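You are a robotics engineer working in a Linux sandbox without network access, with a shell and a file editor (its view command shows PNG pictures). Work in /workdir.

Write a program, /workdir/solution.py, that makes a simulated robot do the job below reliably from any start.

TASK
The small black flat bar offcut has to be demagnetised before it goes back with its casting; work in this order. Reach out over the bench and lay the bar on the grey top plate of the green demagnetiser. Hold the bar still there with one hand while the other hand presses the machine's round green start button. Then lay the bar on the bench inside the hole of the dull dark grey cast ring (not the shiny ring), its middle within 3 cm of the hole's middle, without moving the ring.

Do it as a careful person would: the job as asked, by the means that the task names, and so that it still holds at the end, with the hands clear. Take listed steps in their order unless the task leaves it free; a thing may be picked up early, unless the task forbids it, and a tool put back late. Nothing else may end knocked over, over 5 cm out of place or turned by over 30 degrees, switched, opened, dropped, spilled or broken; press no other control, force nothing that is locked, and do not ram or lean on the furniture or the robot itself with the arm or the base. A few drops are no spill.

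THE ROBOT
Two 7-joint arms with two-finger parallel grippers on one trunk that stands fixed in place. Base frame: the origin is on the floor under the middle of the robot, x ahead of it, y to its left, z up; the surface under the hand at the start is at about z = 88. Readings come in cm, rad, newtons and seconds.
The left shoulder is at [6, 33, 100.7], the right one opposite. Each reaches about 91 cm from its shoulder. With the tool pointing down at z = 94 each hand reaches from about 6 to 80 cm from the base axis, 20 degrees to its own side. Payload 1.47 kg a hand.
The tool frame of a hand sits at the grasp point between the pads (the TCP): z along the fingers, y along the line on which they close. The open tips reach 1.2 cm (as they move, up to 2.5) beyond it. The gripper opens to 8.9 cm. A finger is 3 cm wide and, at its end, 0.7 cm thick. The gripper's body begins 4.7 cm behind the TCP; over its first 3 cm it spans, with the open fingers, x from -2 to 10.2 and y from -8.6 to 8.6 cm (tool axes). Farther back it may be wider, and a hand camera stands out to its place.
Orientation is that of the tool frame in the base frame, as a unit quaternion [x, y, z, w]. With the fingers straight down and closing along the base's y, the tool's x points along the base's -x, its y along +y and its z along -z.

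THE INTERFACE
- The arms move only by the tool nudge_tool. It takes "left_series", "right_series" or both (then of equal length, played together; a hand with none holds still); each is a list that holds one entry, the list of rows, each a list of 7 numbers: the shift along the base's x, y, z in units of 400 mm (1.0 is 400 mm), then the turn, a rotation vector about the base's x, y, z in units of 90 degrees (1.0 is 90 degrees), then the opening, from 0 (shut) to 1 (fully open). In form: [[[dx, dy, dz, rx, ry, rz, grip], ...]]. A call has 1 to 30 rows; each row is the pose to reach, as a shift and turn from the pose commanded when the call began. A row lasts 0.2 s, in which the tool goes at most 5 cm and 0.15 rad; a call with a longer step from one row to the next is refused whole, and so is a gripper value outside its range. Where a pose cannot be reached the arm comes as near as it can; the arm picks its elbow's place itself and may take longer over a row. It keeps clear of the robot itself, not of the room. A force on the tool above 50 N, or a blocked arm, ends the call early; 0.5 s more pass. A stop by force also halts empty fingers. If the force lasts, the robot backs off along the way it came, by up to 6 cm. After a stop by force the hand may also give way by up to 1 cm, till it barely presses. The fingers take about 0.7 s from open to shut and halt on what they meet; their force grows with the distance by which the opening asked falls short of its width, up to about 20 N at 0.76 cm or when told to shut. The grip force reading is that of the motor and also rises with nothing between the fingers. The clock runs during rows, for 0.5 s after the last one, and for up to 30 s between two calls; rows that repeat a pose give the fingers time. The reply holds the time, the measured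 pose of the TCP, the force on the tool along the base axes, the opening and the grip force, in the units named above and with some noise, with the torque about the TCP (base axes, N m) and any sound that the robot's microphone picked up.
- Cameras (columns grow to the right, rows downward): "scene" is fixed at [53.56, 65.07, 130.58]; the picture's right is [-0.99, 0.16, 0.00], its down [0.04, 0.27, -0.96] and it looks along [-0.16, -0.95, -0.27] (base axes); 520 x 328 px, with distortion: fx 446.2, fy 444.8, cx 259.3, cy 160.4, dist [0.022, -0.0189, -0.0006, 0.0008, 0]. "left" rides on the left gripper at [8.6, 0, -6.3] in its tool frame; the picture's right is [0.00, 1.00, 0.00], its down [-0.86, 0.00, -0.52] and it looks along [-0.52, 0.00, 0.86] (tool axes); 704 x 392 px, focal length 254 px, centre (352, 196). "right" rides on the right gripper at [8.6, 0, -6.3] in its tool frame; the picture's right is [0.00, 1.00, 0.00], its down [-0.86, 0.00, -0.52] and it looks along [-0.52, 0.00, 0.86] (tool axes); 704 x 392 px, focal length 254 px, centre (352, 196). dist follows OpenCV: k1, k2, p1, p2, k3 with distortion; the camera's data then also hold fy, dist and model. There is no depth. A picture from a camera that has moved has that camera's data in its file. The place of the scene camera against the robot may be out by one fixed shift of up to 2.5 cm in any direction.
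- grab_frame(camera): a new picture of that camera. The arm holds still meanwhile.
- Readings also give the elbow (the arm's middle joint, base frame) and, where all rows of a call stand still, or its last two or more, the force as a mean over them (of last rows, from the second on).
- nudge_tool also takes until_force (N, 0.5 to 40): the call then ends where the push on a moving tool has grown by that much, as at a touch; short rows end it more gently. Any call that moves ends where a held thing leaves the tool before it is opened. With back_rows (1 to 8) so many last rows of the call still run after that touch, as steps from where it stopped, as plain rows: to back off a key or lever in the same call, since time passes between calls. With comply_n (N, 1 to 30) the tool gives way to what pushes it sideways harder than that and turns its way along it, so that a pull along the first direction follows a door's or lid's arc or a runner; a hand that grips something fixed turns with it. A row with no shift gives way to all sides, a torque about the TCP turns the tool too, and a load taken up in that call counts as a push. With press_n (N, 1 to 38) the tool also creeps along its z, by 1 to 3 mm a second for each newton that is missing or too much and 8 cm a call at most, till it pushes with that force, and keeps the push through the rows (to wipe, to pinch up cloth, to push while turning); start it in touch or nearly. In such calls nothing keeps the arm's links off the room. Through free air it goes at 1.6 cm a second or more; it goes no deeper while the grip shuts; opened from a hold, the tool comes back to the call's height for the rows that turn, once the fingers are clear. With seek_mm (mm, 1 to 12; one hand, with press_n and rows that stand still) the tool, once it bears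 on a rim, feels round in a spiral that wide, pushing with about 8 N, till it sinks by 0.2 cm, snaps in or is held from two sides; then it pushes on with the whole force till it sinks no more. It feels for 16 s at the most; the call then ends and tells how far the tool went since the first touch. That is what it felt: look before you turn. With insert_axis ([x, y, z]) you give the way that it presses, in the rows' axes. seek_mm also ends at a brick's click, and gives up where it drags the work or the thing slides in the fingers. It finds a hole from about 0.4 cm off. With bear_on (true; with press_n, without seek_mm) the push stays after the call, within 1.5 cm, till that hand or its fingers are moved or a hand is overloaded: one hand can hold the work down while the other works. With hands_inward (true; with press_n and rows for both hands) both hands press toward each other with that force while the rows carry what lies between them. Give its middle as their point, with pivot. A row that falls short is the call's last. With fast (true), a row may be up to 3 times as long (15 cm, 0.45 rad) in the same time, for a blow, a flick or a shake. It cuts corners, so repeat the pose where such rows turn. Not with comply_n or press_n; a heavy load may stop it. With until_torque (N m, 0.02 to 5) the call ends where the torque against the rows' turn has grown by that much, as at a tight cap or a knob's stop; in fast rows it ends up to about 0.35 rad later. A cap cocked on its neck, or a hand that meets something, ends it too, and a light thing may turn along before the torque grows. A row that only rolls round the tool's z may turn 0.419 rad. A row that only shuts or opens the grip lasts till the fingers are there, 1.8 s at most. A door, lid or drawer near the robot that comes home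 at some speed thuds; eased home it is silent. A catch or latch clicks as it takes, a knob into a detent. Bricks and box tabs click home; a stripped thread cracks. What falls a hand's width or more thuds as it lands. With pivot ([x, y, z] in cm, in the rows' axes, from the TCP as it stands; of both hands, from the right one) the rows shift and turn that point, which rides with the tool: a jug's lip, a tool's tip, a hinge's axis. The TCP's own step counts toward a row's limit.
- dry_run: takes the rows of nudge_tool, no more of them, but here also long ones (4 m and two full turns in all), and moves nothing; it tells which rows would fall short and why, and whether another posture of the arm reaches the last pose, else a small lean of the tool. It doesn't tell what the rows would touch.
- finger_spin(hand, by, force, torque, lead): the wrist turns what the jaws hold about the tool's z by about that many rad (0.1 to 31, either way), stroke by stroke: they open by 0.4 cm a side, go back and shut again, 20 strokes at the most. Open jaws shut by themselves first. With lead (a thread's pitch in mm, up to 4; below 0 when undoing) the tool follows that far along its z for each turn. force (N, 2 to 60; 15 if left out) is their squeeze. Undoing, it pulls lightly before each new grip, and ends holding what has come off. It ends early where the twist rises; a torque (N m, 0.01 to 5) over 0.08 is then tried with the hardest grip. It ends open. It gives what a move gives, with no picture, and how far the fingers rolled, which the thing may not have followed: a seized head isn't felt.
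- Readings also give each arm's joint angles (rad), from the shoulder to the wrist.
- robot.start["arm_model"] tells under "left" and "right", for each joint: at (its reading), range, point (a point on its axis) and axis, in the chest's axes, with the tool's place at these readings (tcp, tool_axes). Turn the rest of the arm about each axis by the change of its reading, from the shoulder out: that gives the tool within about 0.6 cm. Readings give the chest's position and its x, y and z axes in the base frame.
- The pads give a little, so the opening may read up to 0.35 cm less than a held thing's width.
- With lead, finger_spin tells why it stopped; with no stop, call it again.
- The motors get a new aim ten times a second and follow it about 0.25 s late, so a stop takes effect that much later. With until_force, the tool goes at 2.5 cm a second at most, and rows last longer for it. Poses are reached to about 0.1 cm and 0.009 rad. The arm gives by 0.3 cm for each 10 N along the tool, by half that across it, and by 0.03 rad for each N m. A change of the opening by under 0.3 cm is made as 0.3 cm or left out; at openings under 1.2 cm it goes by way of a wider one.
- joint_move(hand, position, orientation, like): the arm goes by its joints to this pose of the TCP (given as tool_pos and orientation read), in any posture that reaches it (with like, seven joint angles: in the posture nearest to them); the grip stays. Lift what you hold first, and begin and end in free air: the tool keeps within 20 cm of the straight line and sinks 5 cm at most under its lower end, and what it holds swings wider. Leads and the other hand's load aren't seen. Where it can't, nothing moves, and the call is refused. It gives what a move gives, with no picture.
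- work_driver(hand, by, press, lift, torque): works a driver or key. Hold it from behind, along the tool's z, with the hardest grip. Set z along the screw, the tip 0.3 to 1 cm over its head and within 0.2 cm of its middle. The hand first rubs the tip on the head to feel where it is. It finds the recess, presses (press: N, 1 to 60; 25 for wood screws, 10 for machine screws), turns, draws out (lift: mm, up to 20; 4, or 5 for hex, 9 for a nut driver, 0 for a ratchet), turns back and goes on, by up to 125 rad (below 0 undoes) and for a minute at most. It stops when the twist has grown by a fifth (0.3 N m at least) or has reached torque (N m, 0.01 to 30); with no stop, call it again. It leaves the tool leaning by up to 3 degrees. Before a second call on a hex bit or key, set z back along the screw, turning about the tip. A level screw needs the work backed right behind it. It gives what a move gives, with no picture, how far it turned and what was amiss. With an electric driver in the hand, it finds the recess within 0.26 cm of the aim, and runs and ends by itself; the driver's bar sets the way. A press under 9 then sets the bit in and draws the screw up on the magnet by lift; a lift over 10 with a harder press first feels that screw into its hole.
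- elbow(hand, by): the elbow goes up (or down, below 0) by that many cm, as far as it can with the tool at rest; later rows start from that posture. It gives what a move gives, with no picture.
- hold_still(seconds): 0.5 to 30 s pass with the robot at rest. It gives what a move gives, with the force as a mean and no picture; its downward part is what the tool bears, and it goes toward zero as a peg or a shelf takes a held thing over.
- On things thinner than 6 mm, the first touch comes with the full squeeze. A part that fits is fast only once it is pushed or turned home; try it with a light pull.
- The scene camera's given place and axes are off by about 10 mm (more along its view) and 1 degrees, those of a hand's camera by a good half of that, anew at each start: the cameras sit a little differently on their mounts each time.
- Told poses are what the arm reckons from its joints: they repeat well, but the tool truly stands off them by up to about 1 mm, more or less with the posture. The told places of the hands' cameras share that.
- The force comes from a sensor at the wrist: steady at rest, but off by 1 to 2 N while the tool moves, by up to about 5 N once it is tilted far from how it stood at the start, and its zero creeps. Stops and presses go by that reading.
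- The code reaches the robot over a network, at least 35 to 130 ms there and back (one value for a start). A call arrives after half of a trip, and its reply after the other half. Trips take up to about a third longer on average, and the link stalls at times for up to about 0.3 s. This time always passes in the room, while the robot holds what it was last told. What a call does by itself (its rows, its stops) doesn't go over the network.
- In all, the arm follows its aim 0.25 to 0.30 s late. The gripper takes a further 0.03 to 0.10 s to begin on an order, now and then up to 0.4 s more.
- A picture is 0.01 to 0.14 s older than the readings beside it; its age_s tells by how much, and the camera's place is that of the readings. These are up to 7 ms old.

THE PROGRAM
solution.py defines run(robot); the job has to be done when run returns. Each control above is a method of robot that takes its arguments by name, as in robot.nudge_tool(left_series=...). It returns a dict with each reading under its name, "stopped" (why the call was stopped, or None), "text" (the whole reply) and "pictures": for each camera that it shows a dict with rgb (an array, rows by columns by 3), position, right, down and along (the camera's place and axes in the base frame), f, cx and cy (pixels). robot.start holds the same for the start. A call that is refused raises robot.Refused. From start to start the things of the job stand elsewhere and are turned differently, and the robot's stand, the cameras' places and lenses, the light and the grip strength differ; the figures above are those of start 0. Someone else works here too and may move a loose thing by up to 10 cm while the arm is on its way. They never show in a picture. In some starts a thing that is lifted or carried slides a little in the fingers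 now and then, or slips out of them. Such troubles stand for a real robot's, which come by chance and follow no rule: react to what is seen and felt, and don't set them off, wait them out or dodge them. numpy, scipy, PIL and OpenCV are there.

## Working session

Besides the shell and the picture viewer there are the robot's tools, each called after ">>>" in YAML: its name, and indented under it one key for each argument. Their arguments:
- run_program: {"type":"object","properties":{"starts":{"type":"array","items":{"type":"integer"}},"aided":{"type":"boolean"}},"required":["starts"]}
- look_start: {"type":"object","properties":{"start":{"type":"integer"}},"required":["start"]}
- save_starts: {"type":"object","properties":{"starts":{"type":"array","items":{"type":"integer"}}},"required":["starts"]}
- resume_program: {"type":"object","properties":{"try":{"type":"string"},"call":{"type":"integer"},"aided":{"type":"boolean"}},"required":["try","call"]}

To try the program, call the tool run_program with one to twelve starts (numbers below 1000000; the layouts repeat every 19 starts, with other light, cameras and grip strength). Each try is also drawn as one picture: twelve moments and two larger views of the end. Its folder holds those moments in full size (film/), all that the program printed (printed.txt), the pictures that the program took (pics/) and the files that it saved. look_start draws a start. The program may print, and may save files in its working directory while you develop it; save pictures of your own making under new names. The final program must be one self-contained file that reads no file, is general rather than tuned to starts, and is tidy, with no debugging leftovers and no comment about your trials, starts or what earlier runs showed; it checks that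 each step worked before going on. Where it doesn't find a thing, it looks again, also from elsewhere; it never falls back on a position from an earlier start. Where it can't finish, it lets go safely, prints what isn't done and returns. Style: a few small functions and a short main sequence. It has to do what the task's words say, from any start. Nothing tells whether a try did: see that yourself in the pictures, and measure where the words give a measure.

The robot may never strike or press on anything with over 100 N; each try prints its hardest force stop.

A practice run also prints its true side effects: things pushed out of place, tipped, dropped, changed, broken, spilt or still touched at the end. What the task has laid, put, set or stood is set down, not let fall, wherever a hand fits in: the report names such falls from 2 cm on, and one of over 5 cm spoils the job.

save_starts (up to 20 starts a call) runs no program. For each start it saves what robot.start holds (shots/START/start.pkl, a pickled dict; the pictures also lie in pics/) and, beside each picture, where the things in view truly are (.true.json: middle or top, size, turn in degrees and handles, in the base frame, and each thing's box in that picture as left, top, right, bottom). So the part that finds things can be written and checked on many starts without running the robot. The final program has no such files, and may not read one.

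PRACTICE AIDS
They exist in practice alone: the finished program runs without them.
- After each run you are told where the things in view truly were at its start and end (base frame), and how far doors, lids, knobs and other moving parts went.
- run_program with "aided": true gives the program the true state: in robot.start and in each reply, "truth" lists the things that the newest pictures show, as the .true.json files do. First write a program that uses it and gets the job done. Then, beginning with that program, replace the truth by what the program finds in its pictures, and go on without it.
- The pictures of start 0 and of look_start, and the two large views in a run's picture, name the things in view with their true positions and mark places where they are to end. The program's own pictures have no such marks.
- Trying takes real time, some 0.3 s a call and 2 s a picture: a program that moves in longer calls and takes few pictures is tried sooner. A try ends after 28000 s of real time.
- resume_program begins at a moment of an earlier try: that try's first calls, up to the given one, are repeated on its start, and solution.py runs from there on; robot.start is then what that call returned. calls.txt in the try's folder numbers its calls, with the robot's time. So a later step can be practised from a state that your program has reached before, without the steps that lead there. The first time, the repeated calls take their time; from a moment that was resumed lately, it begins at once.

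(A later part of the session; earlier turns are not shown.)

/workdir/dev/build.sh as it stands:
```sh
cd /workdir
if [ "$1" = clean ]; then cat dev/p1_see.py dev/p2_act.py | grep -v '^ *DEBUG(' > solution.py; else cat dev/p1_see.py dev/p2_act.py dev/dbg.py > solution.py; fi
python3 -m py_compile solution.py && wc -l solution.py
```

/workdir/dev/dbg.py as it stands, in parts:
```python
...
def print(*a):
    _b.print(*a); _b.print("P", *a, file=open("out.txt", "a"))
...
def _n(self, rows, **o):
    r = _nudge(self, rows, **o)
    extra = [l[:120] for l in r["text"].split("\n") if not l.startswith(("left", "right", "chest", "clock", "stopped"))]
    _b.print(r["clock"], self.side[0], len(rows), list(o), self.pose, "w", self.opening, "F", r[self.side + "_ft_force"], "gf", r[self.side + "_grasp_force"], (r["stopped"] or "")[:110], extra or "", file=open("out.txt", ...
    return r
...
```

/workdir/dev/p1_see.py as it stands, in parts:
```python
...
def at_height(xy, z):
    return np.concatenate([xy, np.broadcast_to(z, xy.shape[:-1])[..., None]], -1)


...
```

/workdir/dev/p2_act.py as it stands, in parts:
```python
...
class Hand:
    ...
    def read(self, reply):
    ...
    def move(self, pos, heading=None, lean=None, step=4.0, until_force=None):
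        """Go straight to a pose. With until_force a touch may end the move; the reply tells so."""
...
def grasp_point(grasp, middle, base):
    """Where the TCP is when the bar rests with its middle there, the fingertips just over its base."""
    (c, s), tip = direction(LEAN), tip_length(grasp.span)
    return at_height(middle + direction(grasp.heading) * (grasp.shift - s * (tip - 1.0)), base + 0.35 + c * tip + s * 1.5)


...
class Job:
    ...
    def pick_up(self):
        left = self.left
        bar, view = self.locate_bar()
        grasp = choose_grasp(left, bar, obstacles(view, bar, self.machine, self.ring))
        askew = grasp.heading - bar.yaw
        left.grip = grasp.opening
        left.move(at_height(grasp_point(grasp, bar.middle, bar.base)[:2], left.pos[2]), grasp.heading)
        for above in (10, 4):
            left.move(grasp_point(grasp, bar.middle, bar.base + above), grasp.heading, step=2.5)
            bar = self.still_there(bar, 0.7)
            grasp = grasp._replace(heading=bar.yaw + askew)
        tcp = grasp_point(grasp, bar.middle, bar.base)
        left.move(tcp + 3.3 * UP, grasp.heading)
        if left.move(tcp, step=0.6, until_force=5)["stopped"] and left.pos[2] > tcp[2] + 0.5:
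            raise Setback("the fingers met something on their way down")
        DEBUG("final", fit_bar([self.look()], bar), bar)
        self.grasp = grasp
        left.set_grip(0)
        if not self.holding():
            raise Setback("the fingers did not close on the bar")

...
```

View /workdir/runs/005_start0/film.png

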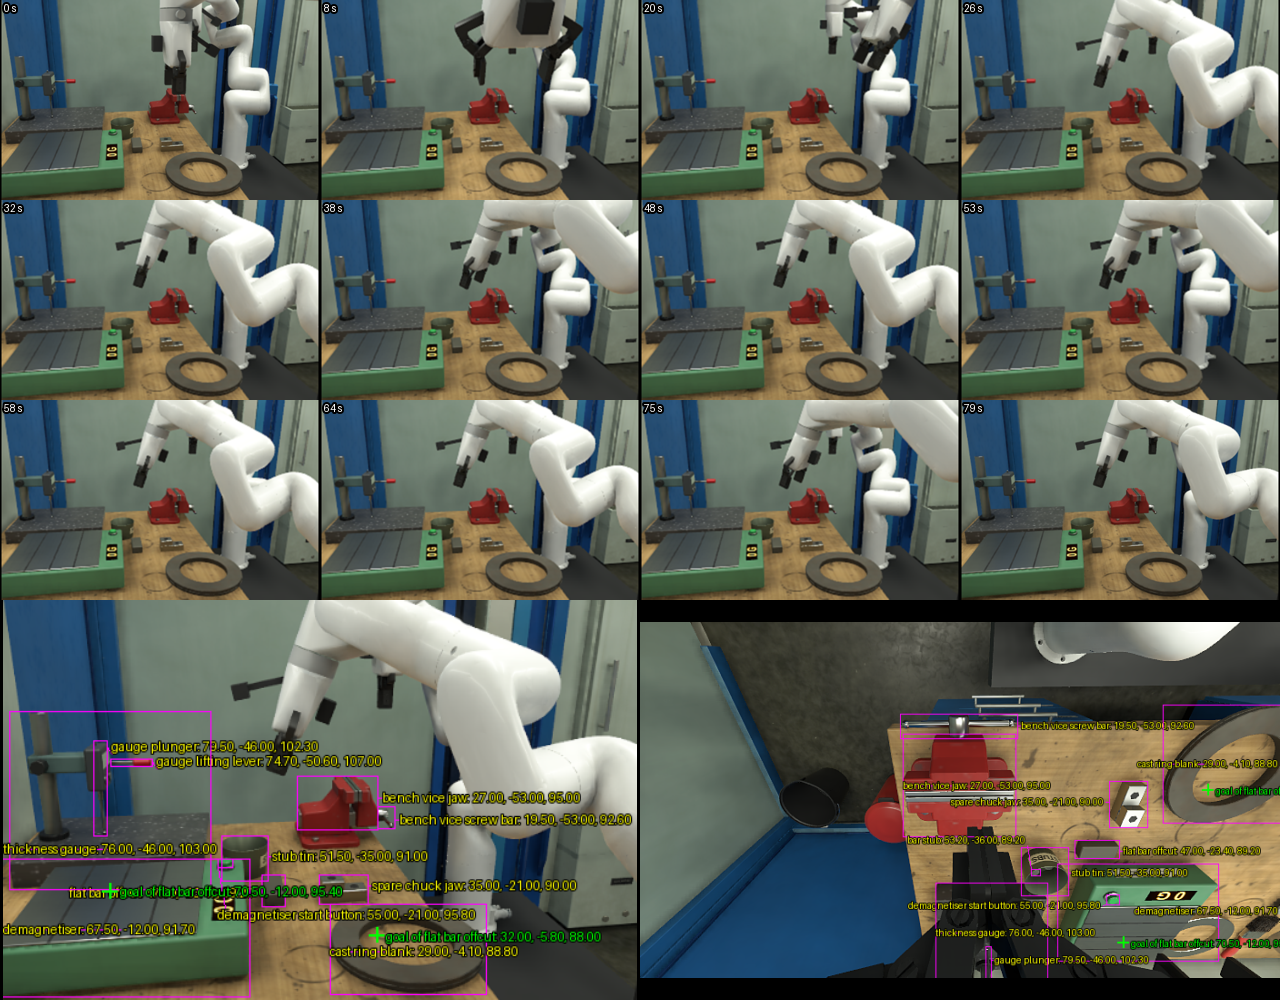

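```bash
cd /workdir; ls runs/005_start0; head -30 runs/005_start0/calls.txt | cut -c1-200; python3 - <<'E'
import pickle
s=pickle.load(open('shots/0/start.pkl','rb'))
print(s.keys())
for side in ('left','right'):
    m=s['arm_model'][side]
    print(side, m if not isinstance(m,dict) else {k:v for k,v in m.items()})
E
ls dev; head -50 runs/004_start13/out.txt | cut -c1-220
```

```text
calls.txt
film
film.png
log.pkl
out.txt
pics
printed.txt
solution.py
1 2.8 s nudge_tool
2 4.1 s nudge_tool
3 4.2 s grab_frame
4 7.7 s nudge_tool
5 8.0 s grab_frame
6 11.3 s nudge_tool
7 11.4 s grab_frame
8 14.7 s nudge_tool
9 14.8 s grab_frame
10 20.1 s dry_run
11 22.4 s nudge_tool
12 22.5 s grab_frame
13 22.8 s dry_run
14 24.5 s nudge_tool
15 25.7 s hold_still
16 26.8 s hold_still
17 27.7 s nudge_tool
18 27.8 s dry_run
19 30.1 s nudge_tool
20 30.2 s grab_frame
21 30.6 s dry_run
22 32.4 s nudge_tool
23 33.5 s hold_still
24 34.7 s hold_still
25 35.6 s nudge_tool
26 35.7 s dry_run
27 37.4 s nudge_tool
28 37.5 s grab_frame
29 37.9 s dry_run
30 39.7 s nudge_tool
dict_keys(['stopped', 'text', 'clock', 'left_tool_pos', 'left_orientation', 'left_ft_force', 'left_torque', 'left_grip_width', 'left_grasp_force', 'left_joint angles', 'left_elbow', 'right_tool_pos', 'right_orientation', 'right_ft_force', 'right_torque', 'right_grip_width', 'right_grasp_force', 'right_joint angles', 'right_elbow', 'chest position', 'chest axes', 'pictures', 'arm_model'])
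left {'at': [0.68033, 0.01588, 0.10071, 1.45665, -0.00175, 1.66853, -2.36038], 'range': [[-3.05433, 3.05433], [-2.02458, 2.05949], [-3.05433, 3.05433], [-0.05236, 3.15905], [-3.05433, 3.05433], [-1.65806, 3.10669], [-3.05433, 3.05433]], 'point': [[6.0, 33.0, 0.0], [6.0, 33.0, 0.0], [6.36, 32.71, 29.3], [10.09, 29.01, 29.21], [33.76, 5.56, 40.29], [33.76, 5.56, 40.29], [39.17, 0.21, 30.59]], 'axis': [[0.0, 0.0, -1.0], [0.6291, 0.7773, 0.0], [-0.0123, 0.01, -0.9999], [0.7041, 0.7101, -0.0016], [-0.7068, 0.7006, -0.0982], [0.704, 0.7102, 0.0002], [-0.0006, 0.0004, 1.0]], 'slides': [False, False, False, False, False, False, False], 'tcp': [39.18, 0.2, 15.62], 'tool_axes': [[-1.0, -0.0003, -0.0006], [-0.0003, 1.0, -0.0004], [0.0006, -0.0004, -1.0]]}
right {'at': [1.21807, -0.75276, -0.40143, 1.78408, -0.30543, 2.05111, -2.36981], 'range': [[-3.05433, 3.05433], [-2.02458, 2.05949], [-3.05433, 3.05433], [-0.05236, 3.15905], [-3.05433, 3.05433], [-1.65806, 3.10669], [-3.05433, 3.05433]], 'point': [[6.0, -33.0, 0.0], [6.0, -33.0, 0.0], [-0.92, -51.8, 21.38], [2.22, -49.2, 24.69], [23.17, -32.01, 47.02], [23.17, -32.01, 47.02], [28.6, -26.71, 37.31]], 'axis': [[0.0, 0.0, 1.0], [-0.9384, 0.3455, 0.0], [-0.2362, -0.6415, 0.7298], [-0.7652, 0.5857, 0.2672], [0.6353, 0.6199, 0.4606], [-0.6985, 0.7156, 0.0002], [-0.0013, -0.0009, -1.0]], 'slides': [False, False, False, False, False, False, False], 'tcp': [28.58, -26.73, 22.33], 'tool_axes': [[-1.0, -0.0015, 0.0013], [-0.0015, 1.0, -0.0009], [-0.0013, -0.0009, -1.0]]}
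build.sh
colors.py
dbg.py
disp.py
feat.py
lib0.py
outline.py
p1_see.py
p2_act.py
sheet.py
test_see.py
move right [ 24. -44. 122.] 180.0 0.0 -> [ 23.97 -44.07 122.02] err 0.43 F [0.3, 0.0, 0.1] w 0.0 gf 19.5 stop None q [1.019, -1.051, -0.435, 1.813, -0.496, 2.265, -2.686] t 2.0 []
move left [ 38.  10. 122.] -180 0 -> [ 38.03  10.02 122.03] err 0.16 F [0.1, -0.3, 0.1] w 8.88 gf 0.0 stop None q [0.572, -0.155, 0.044, 1.468, 0.007, 1.829, -2.524] t 2.9 []
move left [ 42.  22. 123.] -90 30 -> [ 41.96  21.99 122.95] err 0.25 F [-0.2, 0.6, -0.1] w 8.88 gf 0.1 stop None q [0.234, -0.316, -0.216, 1.7, 0.466, 1.721, -1.466] t 6.2 []
move left [ 42.  -4. 123.] -90 30 -> [ 41.98  -4.   123.08] err 0.49 F [0.3, -0.1, 0.1] w 8.88 gf 0.1 stop None q [0.429, -0.063, 0.178, 1.503, 0.433, 1.4, -0.974] t 8.2 []
move left [ 30.   0. 120.] 0 30 -> [3.0050e+01 3.0000e-02 1.1992e+02] err 0.29 F [0.1, -0.3, 0.1] w 8.88 gf 0.1 stop None q [0.058, -0.642, 0.745, 1.911, 0.058, 1.337, 0.778] t 11.3 []
BAR {'centre': [43.7, -24.9, 89.2], 'yaw': 90.0, 'tilt': 0}
move left [ 40.7 -21.9 108. ] -45 30 -> [ 40.7  -21.92 108.09] err 0.06 F [0.2, -0.2, -0.3] w 8.88 gf 0.1 stop None q [0.155, 0.382, 1.066, 1.618, -0.644, 0.894, 0.618] t 13.8 []
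BAR {'centre': [43.7, -24.9, 89.2], 'yaw': 90.0, 'tilt': 0}
cand -90.0 3.5 0.0 True
cand 0.0 8 1.82 True
cand 90.0 3.5 1.02 False
move left [ 43.51 -24.9  100.26] 0.0 20 -> [ 43.47 -24.9  100.27] err 0.23 F [0.3, -0.5, 0.8] w 8.88 gf 0.1 stop None q [0.723, 0.761, 0.689, 1.04, -0.796, 1.393, 1.349] t 16.1 []
BAR {'centre': [43.7, -24.9, 89.2], 'yaw': 90.0, 'tilt': 0}
move left [ 43.51 -24.9   94.26] 0.0 20 -> [ 43.51 -24.95  94.16] err 0.23 F [-0.1, -0.1, 0.2] w 8.88 gf 0.1 stop None q [0.691, 0.777, 0.661, 1.189, -0.817, 1.251, 1.419] t 17.5 []
BAR {'centre': [43.7, -24.9, 89.2], 'yaw': 90.0, 'tilt': 0}
move left [ 43.51 -24.9   90.26] 0.0 20 -> [ 43.52 -24.88  90.26] err 0.37 F [0.1, -0.2, -0.1] w 8.88 gf 0.1 stop None q [0.667, 0.815, 0.675, 1.248, -0.867, 1.189, 1.477] t 19.8 []
BAR {'centre': [43.7, -24.9, 89.2], 'yaw': 90.0, 'tilt': 0}
move left [ 43.52 -24.88  90.26] 0.0 20 -> [ 43.55 -24.88  90.29] err 0.36 F [-0.6, 0.4, 0.6] w 8.01 gf 27.7 stop None q [0.656, 0.808, 0.679, 1.265, -0.869, 1.171, 1.475] t 21.5 []
move left [ 43.55 -24.88 100.79] 0.0 20 -> [ 43.5  -24.89 100.71] err 0.37 F [-0.4, -0.1, -4.9] w 8.01 gf 27.9 stop None q [0.738, 0.764, 0.677, 1.014, -0.789, 1.412, 1.347] t 24.1 []
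BAR {'centre': [43.7, -24.9, 99.7], 'yaw': 90.0, 'tilt': 1}
move left [ 67.5  -10.   100.71] -35 20 -> [ 67.52 -10.   100.73] err 0.21 F [0.1, -0.2, -5.0] w 8.01 gf 27.4 stop None q [0.251, 0.911, 0.808, 0.873, -0.691, 1.204, 0.243] t 27.4 []
BAR {'centre': [67.7, -10.1, 99.7], 'yaw': 55.0, 'tilt': 0}
move left [ 67.52 -10.    95.73] -35 20 -> [67.6  -9.98 97.69] err 0.31 F [-0.4, -0.3, -2.5] w 8.01 gf 27.3 stop stopped in row 9 (left hand): the force on the tool changed by as much as was asked; the c q [0.211, 0.93, 
BAR {'centre': [67.7, -10.1, 96.7], 'yaw': 55.0, 'tilt': 0}
move right [ 51. -23. 106.] 180 0 -> [ 51.03 -23.05 105.98] err 0.16 F [0.9, -0.7, 0.3] w 0.0 gf 20.1 stop None q [1.7, -0.323, -1.295, 1.831, -0.314, 1.412, -2.67] t 32.5 []
move right [ 55. -21. 100.] 180 0 -> [ 54.94 -21.    99.98] err 0.0 F [0.4, -0.5, 0.2] w 0.0 gf 19.4 stop None q [2.178, -0.339, -1.778, 1.82, -0.347, 1.265, -2.646] t 33.7 []
move right [ 55.  -21.   97.5] 180 0 -> [ 54.97 -20.94  98.43] err 0.2 F [-0.9, -0.3, 3.2] w 0.0 gf 22.3 stop stopped in row 9 (right hand): the force on the tool changed by as much as was asked; the  q [2.185, -0.36, -1
    ['heard: click']
move right [ 51. -23. 106.] 180 0 -> [ 51.03 -23.03 105.82] err 0.38 F [0.2, -0.1, 0.1] w 0.0 gf 18.9 stop None q [1.649, -0.297, -1.265, 1.848, -0.288, 1.388, -2.693] t 37.3 []
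move right [ 24. -44. 122.] 180 0 -> [ 23.94 -43.98 121.99] err 0.47 F [0.3, -0.1, 0.1] w 0.0 gf 19.5 stop None q [0.99, -1.035, -0.436, 1.817, -0.485, 2.255, -2.698] t 47.6 []
move left [ 67.52 -10.   100.7 ] -35 20 -> [ 67.54 -10.01 100.66] err 0.2 F [-0.1, -0.1, -4.9] w 8.01 gf 27.8 stop None q [0.257, 0.927, 0.826, 0.846, -0.71, 1.227, 0.243] t 49.2 []
move left [ 30.2    9.6  100.66] -35 20 -> [ 30.18   9.65 100.67] err 0.18 F [-0.3, -0.1, -4.7] w 8.01 gf 27.8 stop None q [-1.63, 0.922, 2.588, 2.639, -0.674, 1.094, 0.717] t 53.5 []
BAR {'centre': [30.3, 9.5, 99.6], 'yaw': 55.0, 'tilt': 0}
RING {'centre': [30.2, 9.6, 88.8], 'yaw': 90.0, 'tilt': 0}
move left [30.2  9.6 94.5] -35 20 -> [30.21  9.61 94.56] err 0.26 F [-0.6, 0.3, -4.6] w 8.01 gf 27.6 stop None q [-1.667, 0.869, 2.494, 2.777, -0.782, 0.901, 0.761] t 54.8 []
RING {'centre': [30.2, 9.6, 88.8], 'yaw': 90.0, 'tilt': 0}
move left [30.2  9.6 89. ] -35 20 -> [30.21  9.56 90.28] err 0.28 F [-0.1, 0.0, -3.0] w 8.01 gf 27.8 stop stopped in row 11 (left hand): the force on the tool changed by as much as was asked; the  q [-1.691, 0.77, 2.421,
move left [30.21  9.56 90.28] -35 20 -> [30.22  9.53 90.28] err 0.45 F [-0.3, -0.3, 0.1] w 8.88 gf 0.1 stop None q [-1.686, 0.761, 2.426, 2.841, -0.866, 0.742, 0.813] t 59.3 []
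move left [ 30.22   9.53 110.28] -35 20 -> [ 30.14   9.58 110.35] err 0.22 F [0.2, 0.2, 0.0] w 8.88 gf 0.0 stop None q [-1.588, 0.887, 2.693, 2.365, -0.553, 1.33, 0.653] t 60.9 []
BAR {'centre': [30.4, 9.4, 89.2], 'yaw': 55.0, 'tilt': 0}
```

```bash
cd /workdir; python3 - <<'E'
s=open('dev/p2_act.py').read()
s=s.replace("""        left.move(at_height(grasp_point(grasp, bar.middle, bar.base)[:2], left.pos[2]), grasp.heading)
""","")
open('dev/p2_act.py','w').write(s)
s=open('dev/dbg.py').read()
s=s.replace("""(r["stopped"] or "")[:110], extra or "",""","""(r["stopped"] or "")[:110], extra or "", "q", np.round(r[self.side + "_joint angles"], 1),""")
open('dev/dbg.py','w').write(s)
E
sh dev/build.sh
```

```text
700 solution.py
```

>>> run_program:
  starts: [0]
  aided: true

```text
start 0: the program ran to its end; ended at 81 s after 51 calls; force stops 0; side effects: none; picture: runs/006_start0/film.png
truly, at the start (base frame, cm): flat bar offcut middle [47.0, -23.4, 89.2], turned 90.0 degrees; demagnetiser plate top [70.5, -12.0, 95.4], turned 90.0 degrees; demagnetiser start button middle [55.0, -21.0, 95.8], slid to -0.0 (shut 0.0, open 0.5); checking bench top top [60.0, 25.0, 88.0], turned 90.0 degrees; cast ring blank middle [29.0, -4.1, 88.8], turned 90.0 degrees; spare chuck jaw middle [35.0, -21.0, 90.0], turned 90.0 degrees; bench vice jaw middle [27.0, -53.0, 95.0], slid to -0.0 (shut 0.0, open 8.0); demagnetiser middle [67.5, -12.0, 91.7], turned 90.0 degrees; stub tin middle [51.5, -35.0, 91.0], turned 90.0 degrees; bench vice screw bar middle [19.5, -53.0, 92.6], turned to -0.0 degrees (shut 0.0, open 200.0); bar stub middle [51.5, -33.0, 89.2], turned 90.0 degrees; bar stub middle [53.2, -36.0, 89.2], turned 90.0 degrees; parts scale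 tare button middle [51.4, 34.0, 89.9], slid to -0.0 (shut 0.0, open 0.2)
truly, at the end (base frame, cm): flat bar offcut middle [28.9, -3.9, 89.2], turned 55.0 degrees; demagnetiser plate top [70.5, -12.0, 95.4], turned 90.0 degrees; demagnetiser start button middle [55.0, -21.0, 95.8], slid to -0.0 (shut 0.0, open 0.5); checking bench top top [60.0, 25.0, 88.0], turned 90.0 degrees; cast ring blank middle [29.0, -4.1, 88.8], turned 90.0 degrees; bench vice jaw middle [27.0, -53.0, 95.0], slid to -0.0 (shut 0.0, open 8.0); bench vice screw bar middle [19.5, -53.0, 92.6], turned to -0.0 degrees (shut 0.0, open 200.0); spare chuck jaw middle [35.0, -21.0, 90.0], turned 90.0 degrees
truly, parts that move: demagnetiser start button slides from 0 (shut) to 5 (open) mm: -0 at the start, -0 to 3.7 on the way, -0 at the end; bench vice jaw slides from 0 (shut) to 80 (open) mm: -0 at the start, -0 to -0 on the way, -0 at the end; bench vice screw bar turns from 0 (shut) to 200 (open) degrees: -0 at the start, -0 to -0 on the way, -0 at the end; parts scale tare button slides from 0 (shut) to 2 (open) mm: -0 at the start, -0 to -0 on the way, -0 at the end; gauge power key slides from 0 (shut) to 2 (open) mm: -0 at the start, -0 to -0 on the way, -0 at the end; gauge lifting lever turns from 0 (shut) to 45 (open) degrees: -0 at the start, -0 to -0 on the way, -0 at the end; gauge plunger slides from 0 (shut) to 28 (open) mm: -0 at the start, -0 to -0 on the way, -0 at the end
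The bar lies 0.2 cm from the middle of the ring.
Done.
```

```bash
cd /workdir; tail -n +14 runs/006_start0/out.txt | cut -c1-250 | grep -v 'D bars'
```

```text
   D pic 4 left ([47.0, -23.4, 89.2], 90.0, 0)
   D grasps [((0.96), ([0. , 8. , 8.9, 0. ]), (1.7))]
26.1 l 6 [] [ 46.74 -23.3  100.18   0.02  19.92] w 8.89 F [0.1, 0.0, -0.4] gf 0.0   q [ 0.8  0.7  0.4  1.  -0.6  1.3  1.2]
   D pic 5 left ([47.0, -23.4, 89.2], 90.0, 0)
   D track [ 0.07 -0.1 ] 0.16159638132529608 0.7574950782320239
28.3 l 3 [] [ 46.9  -23.39  94.36   0.47  20.04] w 8.89 F [-0.1, 0.1, -0.1] gf 0.1   q [ 0.8  0.7  0.4  1.2 -0.6  1.2  1.3]
   D pic 6 left ([47.0, -23.4, 89.2], 90.0, 0)
   D track [ 0.03 -0.01] -0.15660466079197022 0.8323263368047978
29.3 l 1 [] [ 46.91 -23.41  93.6    0.    20.04] w 8.89 F [-0.4, 0.2, 0.1] gf 0.1   q [ 0.8  0.7  0.4  1.2 -0.6  1.2  1.3]
31.3 l 6 ['until_force'] [ 46.9  -23.37  90.34   0.02  20.04] w 8.89 F [0.0, 0.2, 0.4] gf 0.0   q [ 0.8  0.8  0.4  1.2 -0.7  1.1  1.3]
   D pic 7 left ([47.0, -23.4, 89.2], 90.0, 0)
   D final (Bar(middle=([ 47.15, -23.55]), yaw=(91.46822047745255), width=3.5, base=(88.0), top=(90.5)), (0.3631181438967842)) Bar(middle=([ 47.09, -23.38]), yaw=(90.04817501798829), width=3.5, base=(88.0), top=(90.5))
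32.9 l 3 [] [ 46.89 -23.37  90.36   0.    20.04] w 8.02 F [-1.0, 1.3, 0.3] gf 20.2   q [ 0.8  0.8  0.4  1.3 -0.7  1.1  1.3]
35.2 l 6 [] [ 46.94 -23.37 100.62   0.    19.92] w 8.02 F [-0.1, -0.1, -5.7] gf 19.6   q [ 0.8  0.7  0.4  1.  -0.6  1.3  1.2]
38.0 l 9 [] [ 66.57  -9.38 100.73 -34.99  19.73] w 8.02 F [-0.3, 0.0, -5.3] gf 20.0   q [ 0.3  0.8  0.6  1.  -0.5  1.1  0.2]
38.9 l 1 [] [ 66.61  -9.39 100.22 -34.96  19.81] w 8.02 F [-0.3, -0.1, -4.9] gf 19.7   q [ 0.3  0.8  0.6  1.  -0.5  1.1  0.2]
41.5 l 9 ['until_force'] [ 66.54  -9.47  97.75 -34.99  20.04] w 8.02 F [0.0, 0.2, -2.3] gf 19.9 stopped in row 9 (left hand): the force on the tool changed by as much as was asked; the commanded pose now li  q [ 0.3  0.8  0.6  1.1 -0.5  1.   0.2]
43.8 l 8 ['press_n', 'insert_axis', 'bear_on'] [ 66.52  -9.47  97.75 -34.99  20.04] w 8.02 F [0.6, -0.3, 2.9] gf 19.9   q [ 0.3  0.8  0.6  1.1 -0.5  1.   0.2]
47.6 r 12 [] [ 50.94 -22.98 106.34 180.    -0.11] w 0.0 F [0.5, 0.1, -0.6] gf 16.2   q [ 1.9 -0.7 -1.3  1.8 -0.6  1.6 -2.4]
49.2 r 4 [] [ 54.84 -20.87 100.04 180.     0.  ] w 0.0 F [0.2, 0.1, -0.2] gf 16.4   q [ 2.1 -0.7 -1.5  1.8 -0.7  1.4 -2.4]
51.7 r 8 ['until_force'] [ 54.88 -20.87  98.43 180.    -0.  ] w 0.0 F [-0.4, -0.5, 3.0] gf 14.3 stopped in row 8 (right hand): the force on the tool changed by as much as was asked; the commanded pose now l ['heard: click'] q [ 2.1 -0.7 -1.5  1.8 -0.
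52.5 r 1 [] [ 54.97 -20.94 100.72 180.    -0.  ] w 0.0 F [0.4, 0.0, -0.6] gf 15.9   q [ 2.1 -0.7 -1.5  1.8 -0.7  1.5 -2.4]
53.9 r 2 [] [ 50.86 -22.81 106.4  180.     0.  ] w 0.0 F [0.3, 0.6, -0.5] gf 16.4   q [ 1.9 -0.7 -1.3  1.8 -0.6  1.6 -2.4]
   D pic 8 right ([66.5, -9.5, 96.6], 55.0, 0)
   D pic 9 right ([66.5, -9.5, 96.6], 55.0, 0)
   D display True 0.9315476190476191
   D press True ['running', 'zero']
63.7 r 12 [] [ 20.11 -51.96 119.97 180.11   0.23] w 0.0 F [0.3, 0.1, -0.4] gf 16.8   q [ 1.1 -1.2 -0.4  1.8 -0.7  2.4 -2.8]
65.0 l 2 [] [ 66.55  -9.45 100.44 -34.99  19.93] w 8.02 F [0.2, 0.1, -4.7] gf 19.8   q [ 0.3  0.8  0.6  1.  -0.5  1.1  0.2]
68.3 l 13 [] [ 28.75  -3.82 100.68 -34.98  19.84] w 8.02 F [-0.1, 0.1, -5.9] gf 19.7   q [ 0.3 -0.5  0.7  2.4  0.3  0.8  0.2]
   D pic 10 left ([28.9, -3.9, 99.6], 55.0, 0)
   D rings [((0.3547736592590809), ([28.93, -3.99]))]
   D ring [-0.03  0.02]
69.9 l 4 [] [ 28.76  -3.98  92.89 -35.01  19.97] w 8.02 F [-0.3, 0.0, -5.0] gf 19.4   q [ 0.2 -0.4  0.8  2.5  0.2  0.6  0.3]
72.4 l 9 ['until_force'] [ 28.76  -3.94  90.35 -35.01  19.97] w 8.02 F [-0.7, 0.1, -2.8] gf 20.1 stopped in row 9 (left hand): the force on the tool changed by as much as was asked; the commanded pose now li  q [ 0.2 -0.3  0.9  2.6  0.2  0.5  0.3]
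74.7 l 8 ['press_n', 'insert_axis', 'bear_on'] [ 28.82  -3.87  90.39 -35.08  19.89] w 8.02 F [-0.5, 0.3, -2.4] gf 20.1   q [ 0.2 -0.3  0.9  2.6  0.2  0.5  0.3]
76.2 l 3 [] [ 28.81  -3.86  90.29 -35.08  20.  ] w 8.89 F [-0.1, 0.1, 0.0] gf 0.0   q [ 0.2 -0.3  0.9  2.6  0.2  0.5  0.3]
77.6 l 4 [] [ 28.77  -3.85  93.33 -35.08  20.  ] w 8.89 F [0.1, 0.0, 0.2] gf 0.1   q [ 0.2 -0.4  0.8  2.5  0.2  0.6  0.3]
79.1 l 4 [] [ 28.76  -3.85 104.39 -35.09  20.03] w 8.89 F [-0.5, 0.2, 0.0] gf 0.0   q [ 0.3 -0.5  0.7  2.3  0.3  0.9  0.2]
80.4 l 3 [] [ 24.06  -0.56 113.   -35.01  20.07] w 8.89 F [0.3, 0.3, -0.2] gf 0.1   q [ 0.4 -0.7  0.5  2.2  0.3  1.2  0.2]
   D pic 11 left ([28.9, -3.9, 89.2], 55.0, 0)
   D rings [((0.35589537769556046), ([28.96, -4.07]))]
P The bar lies 0.2 cm from the middle of the ring.
P Done.
```

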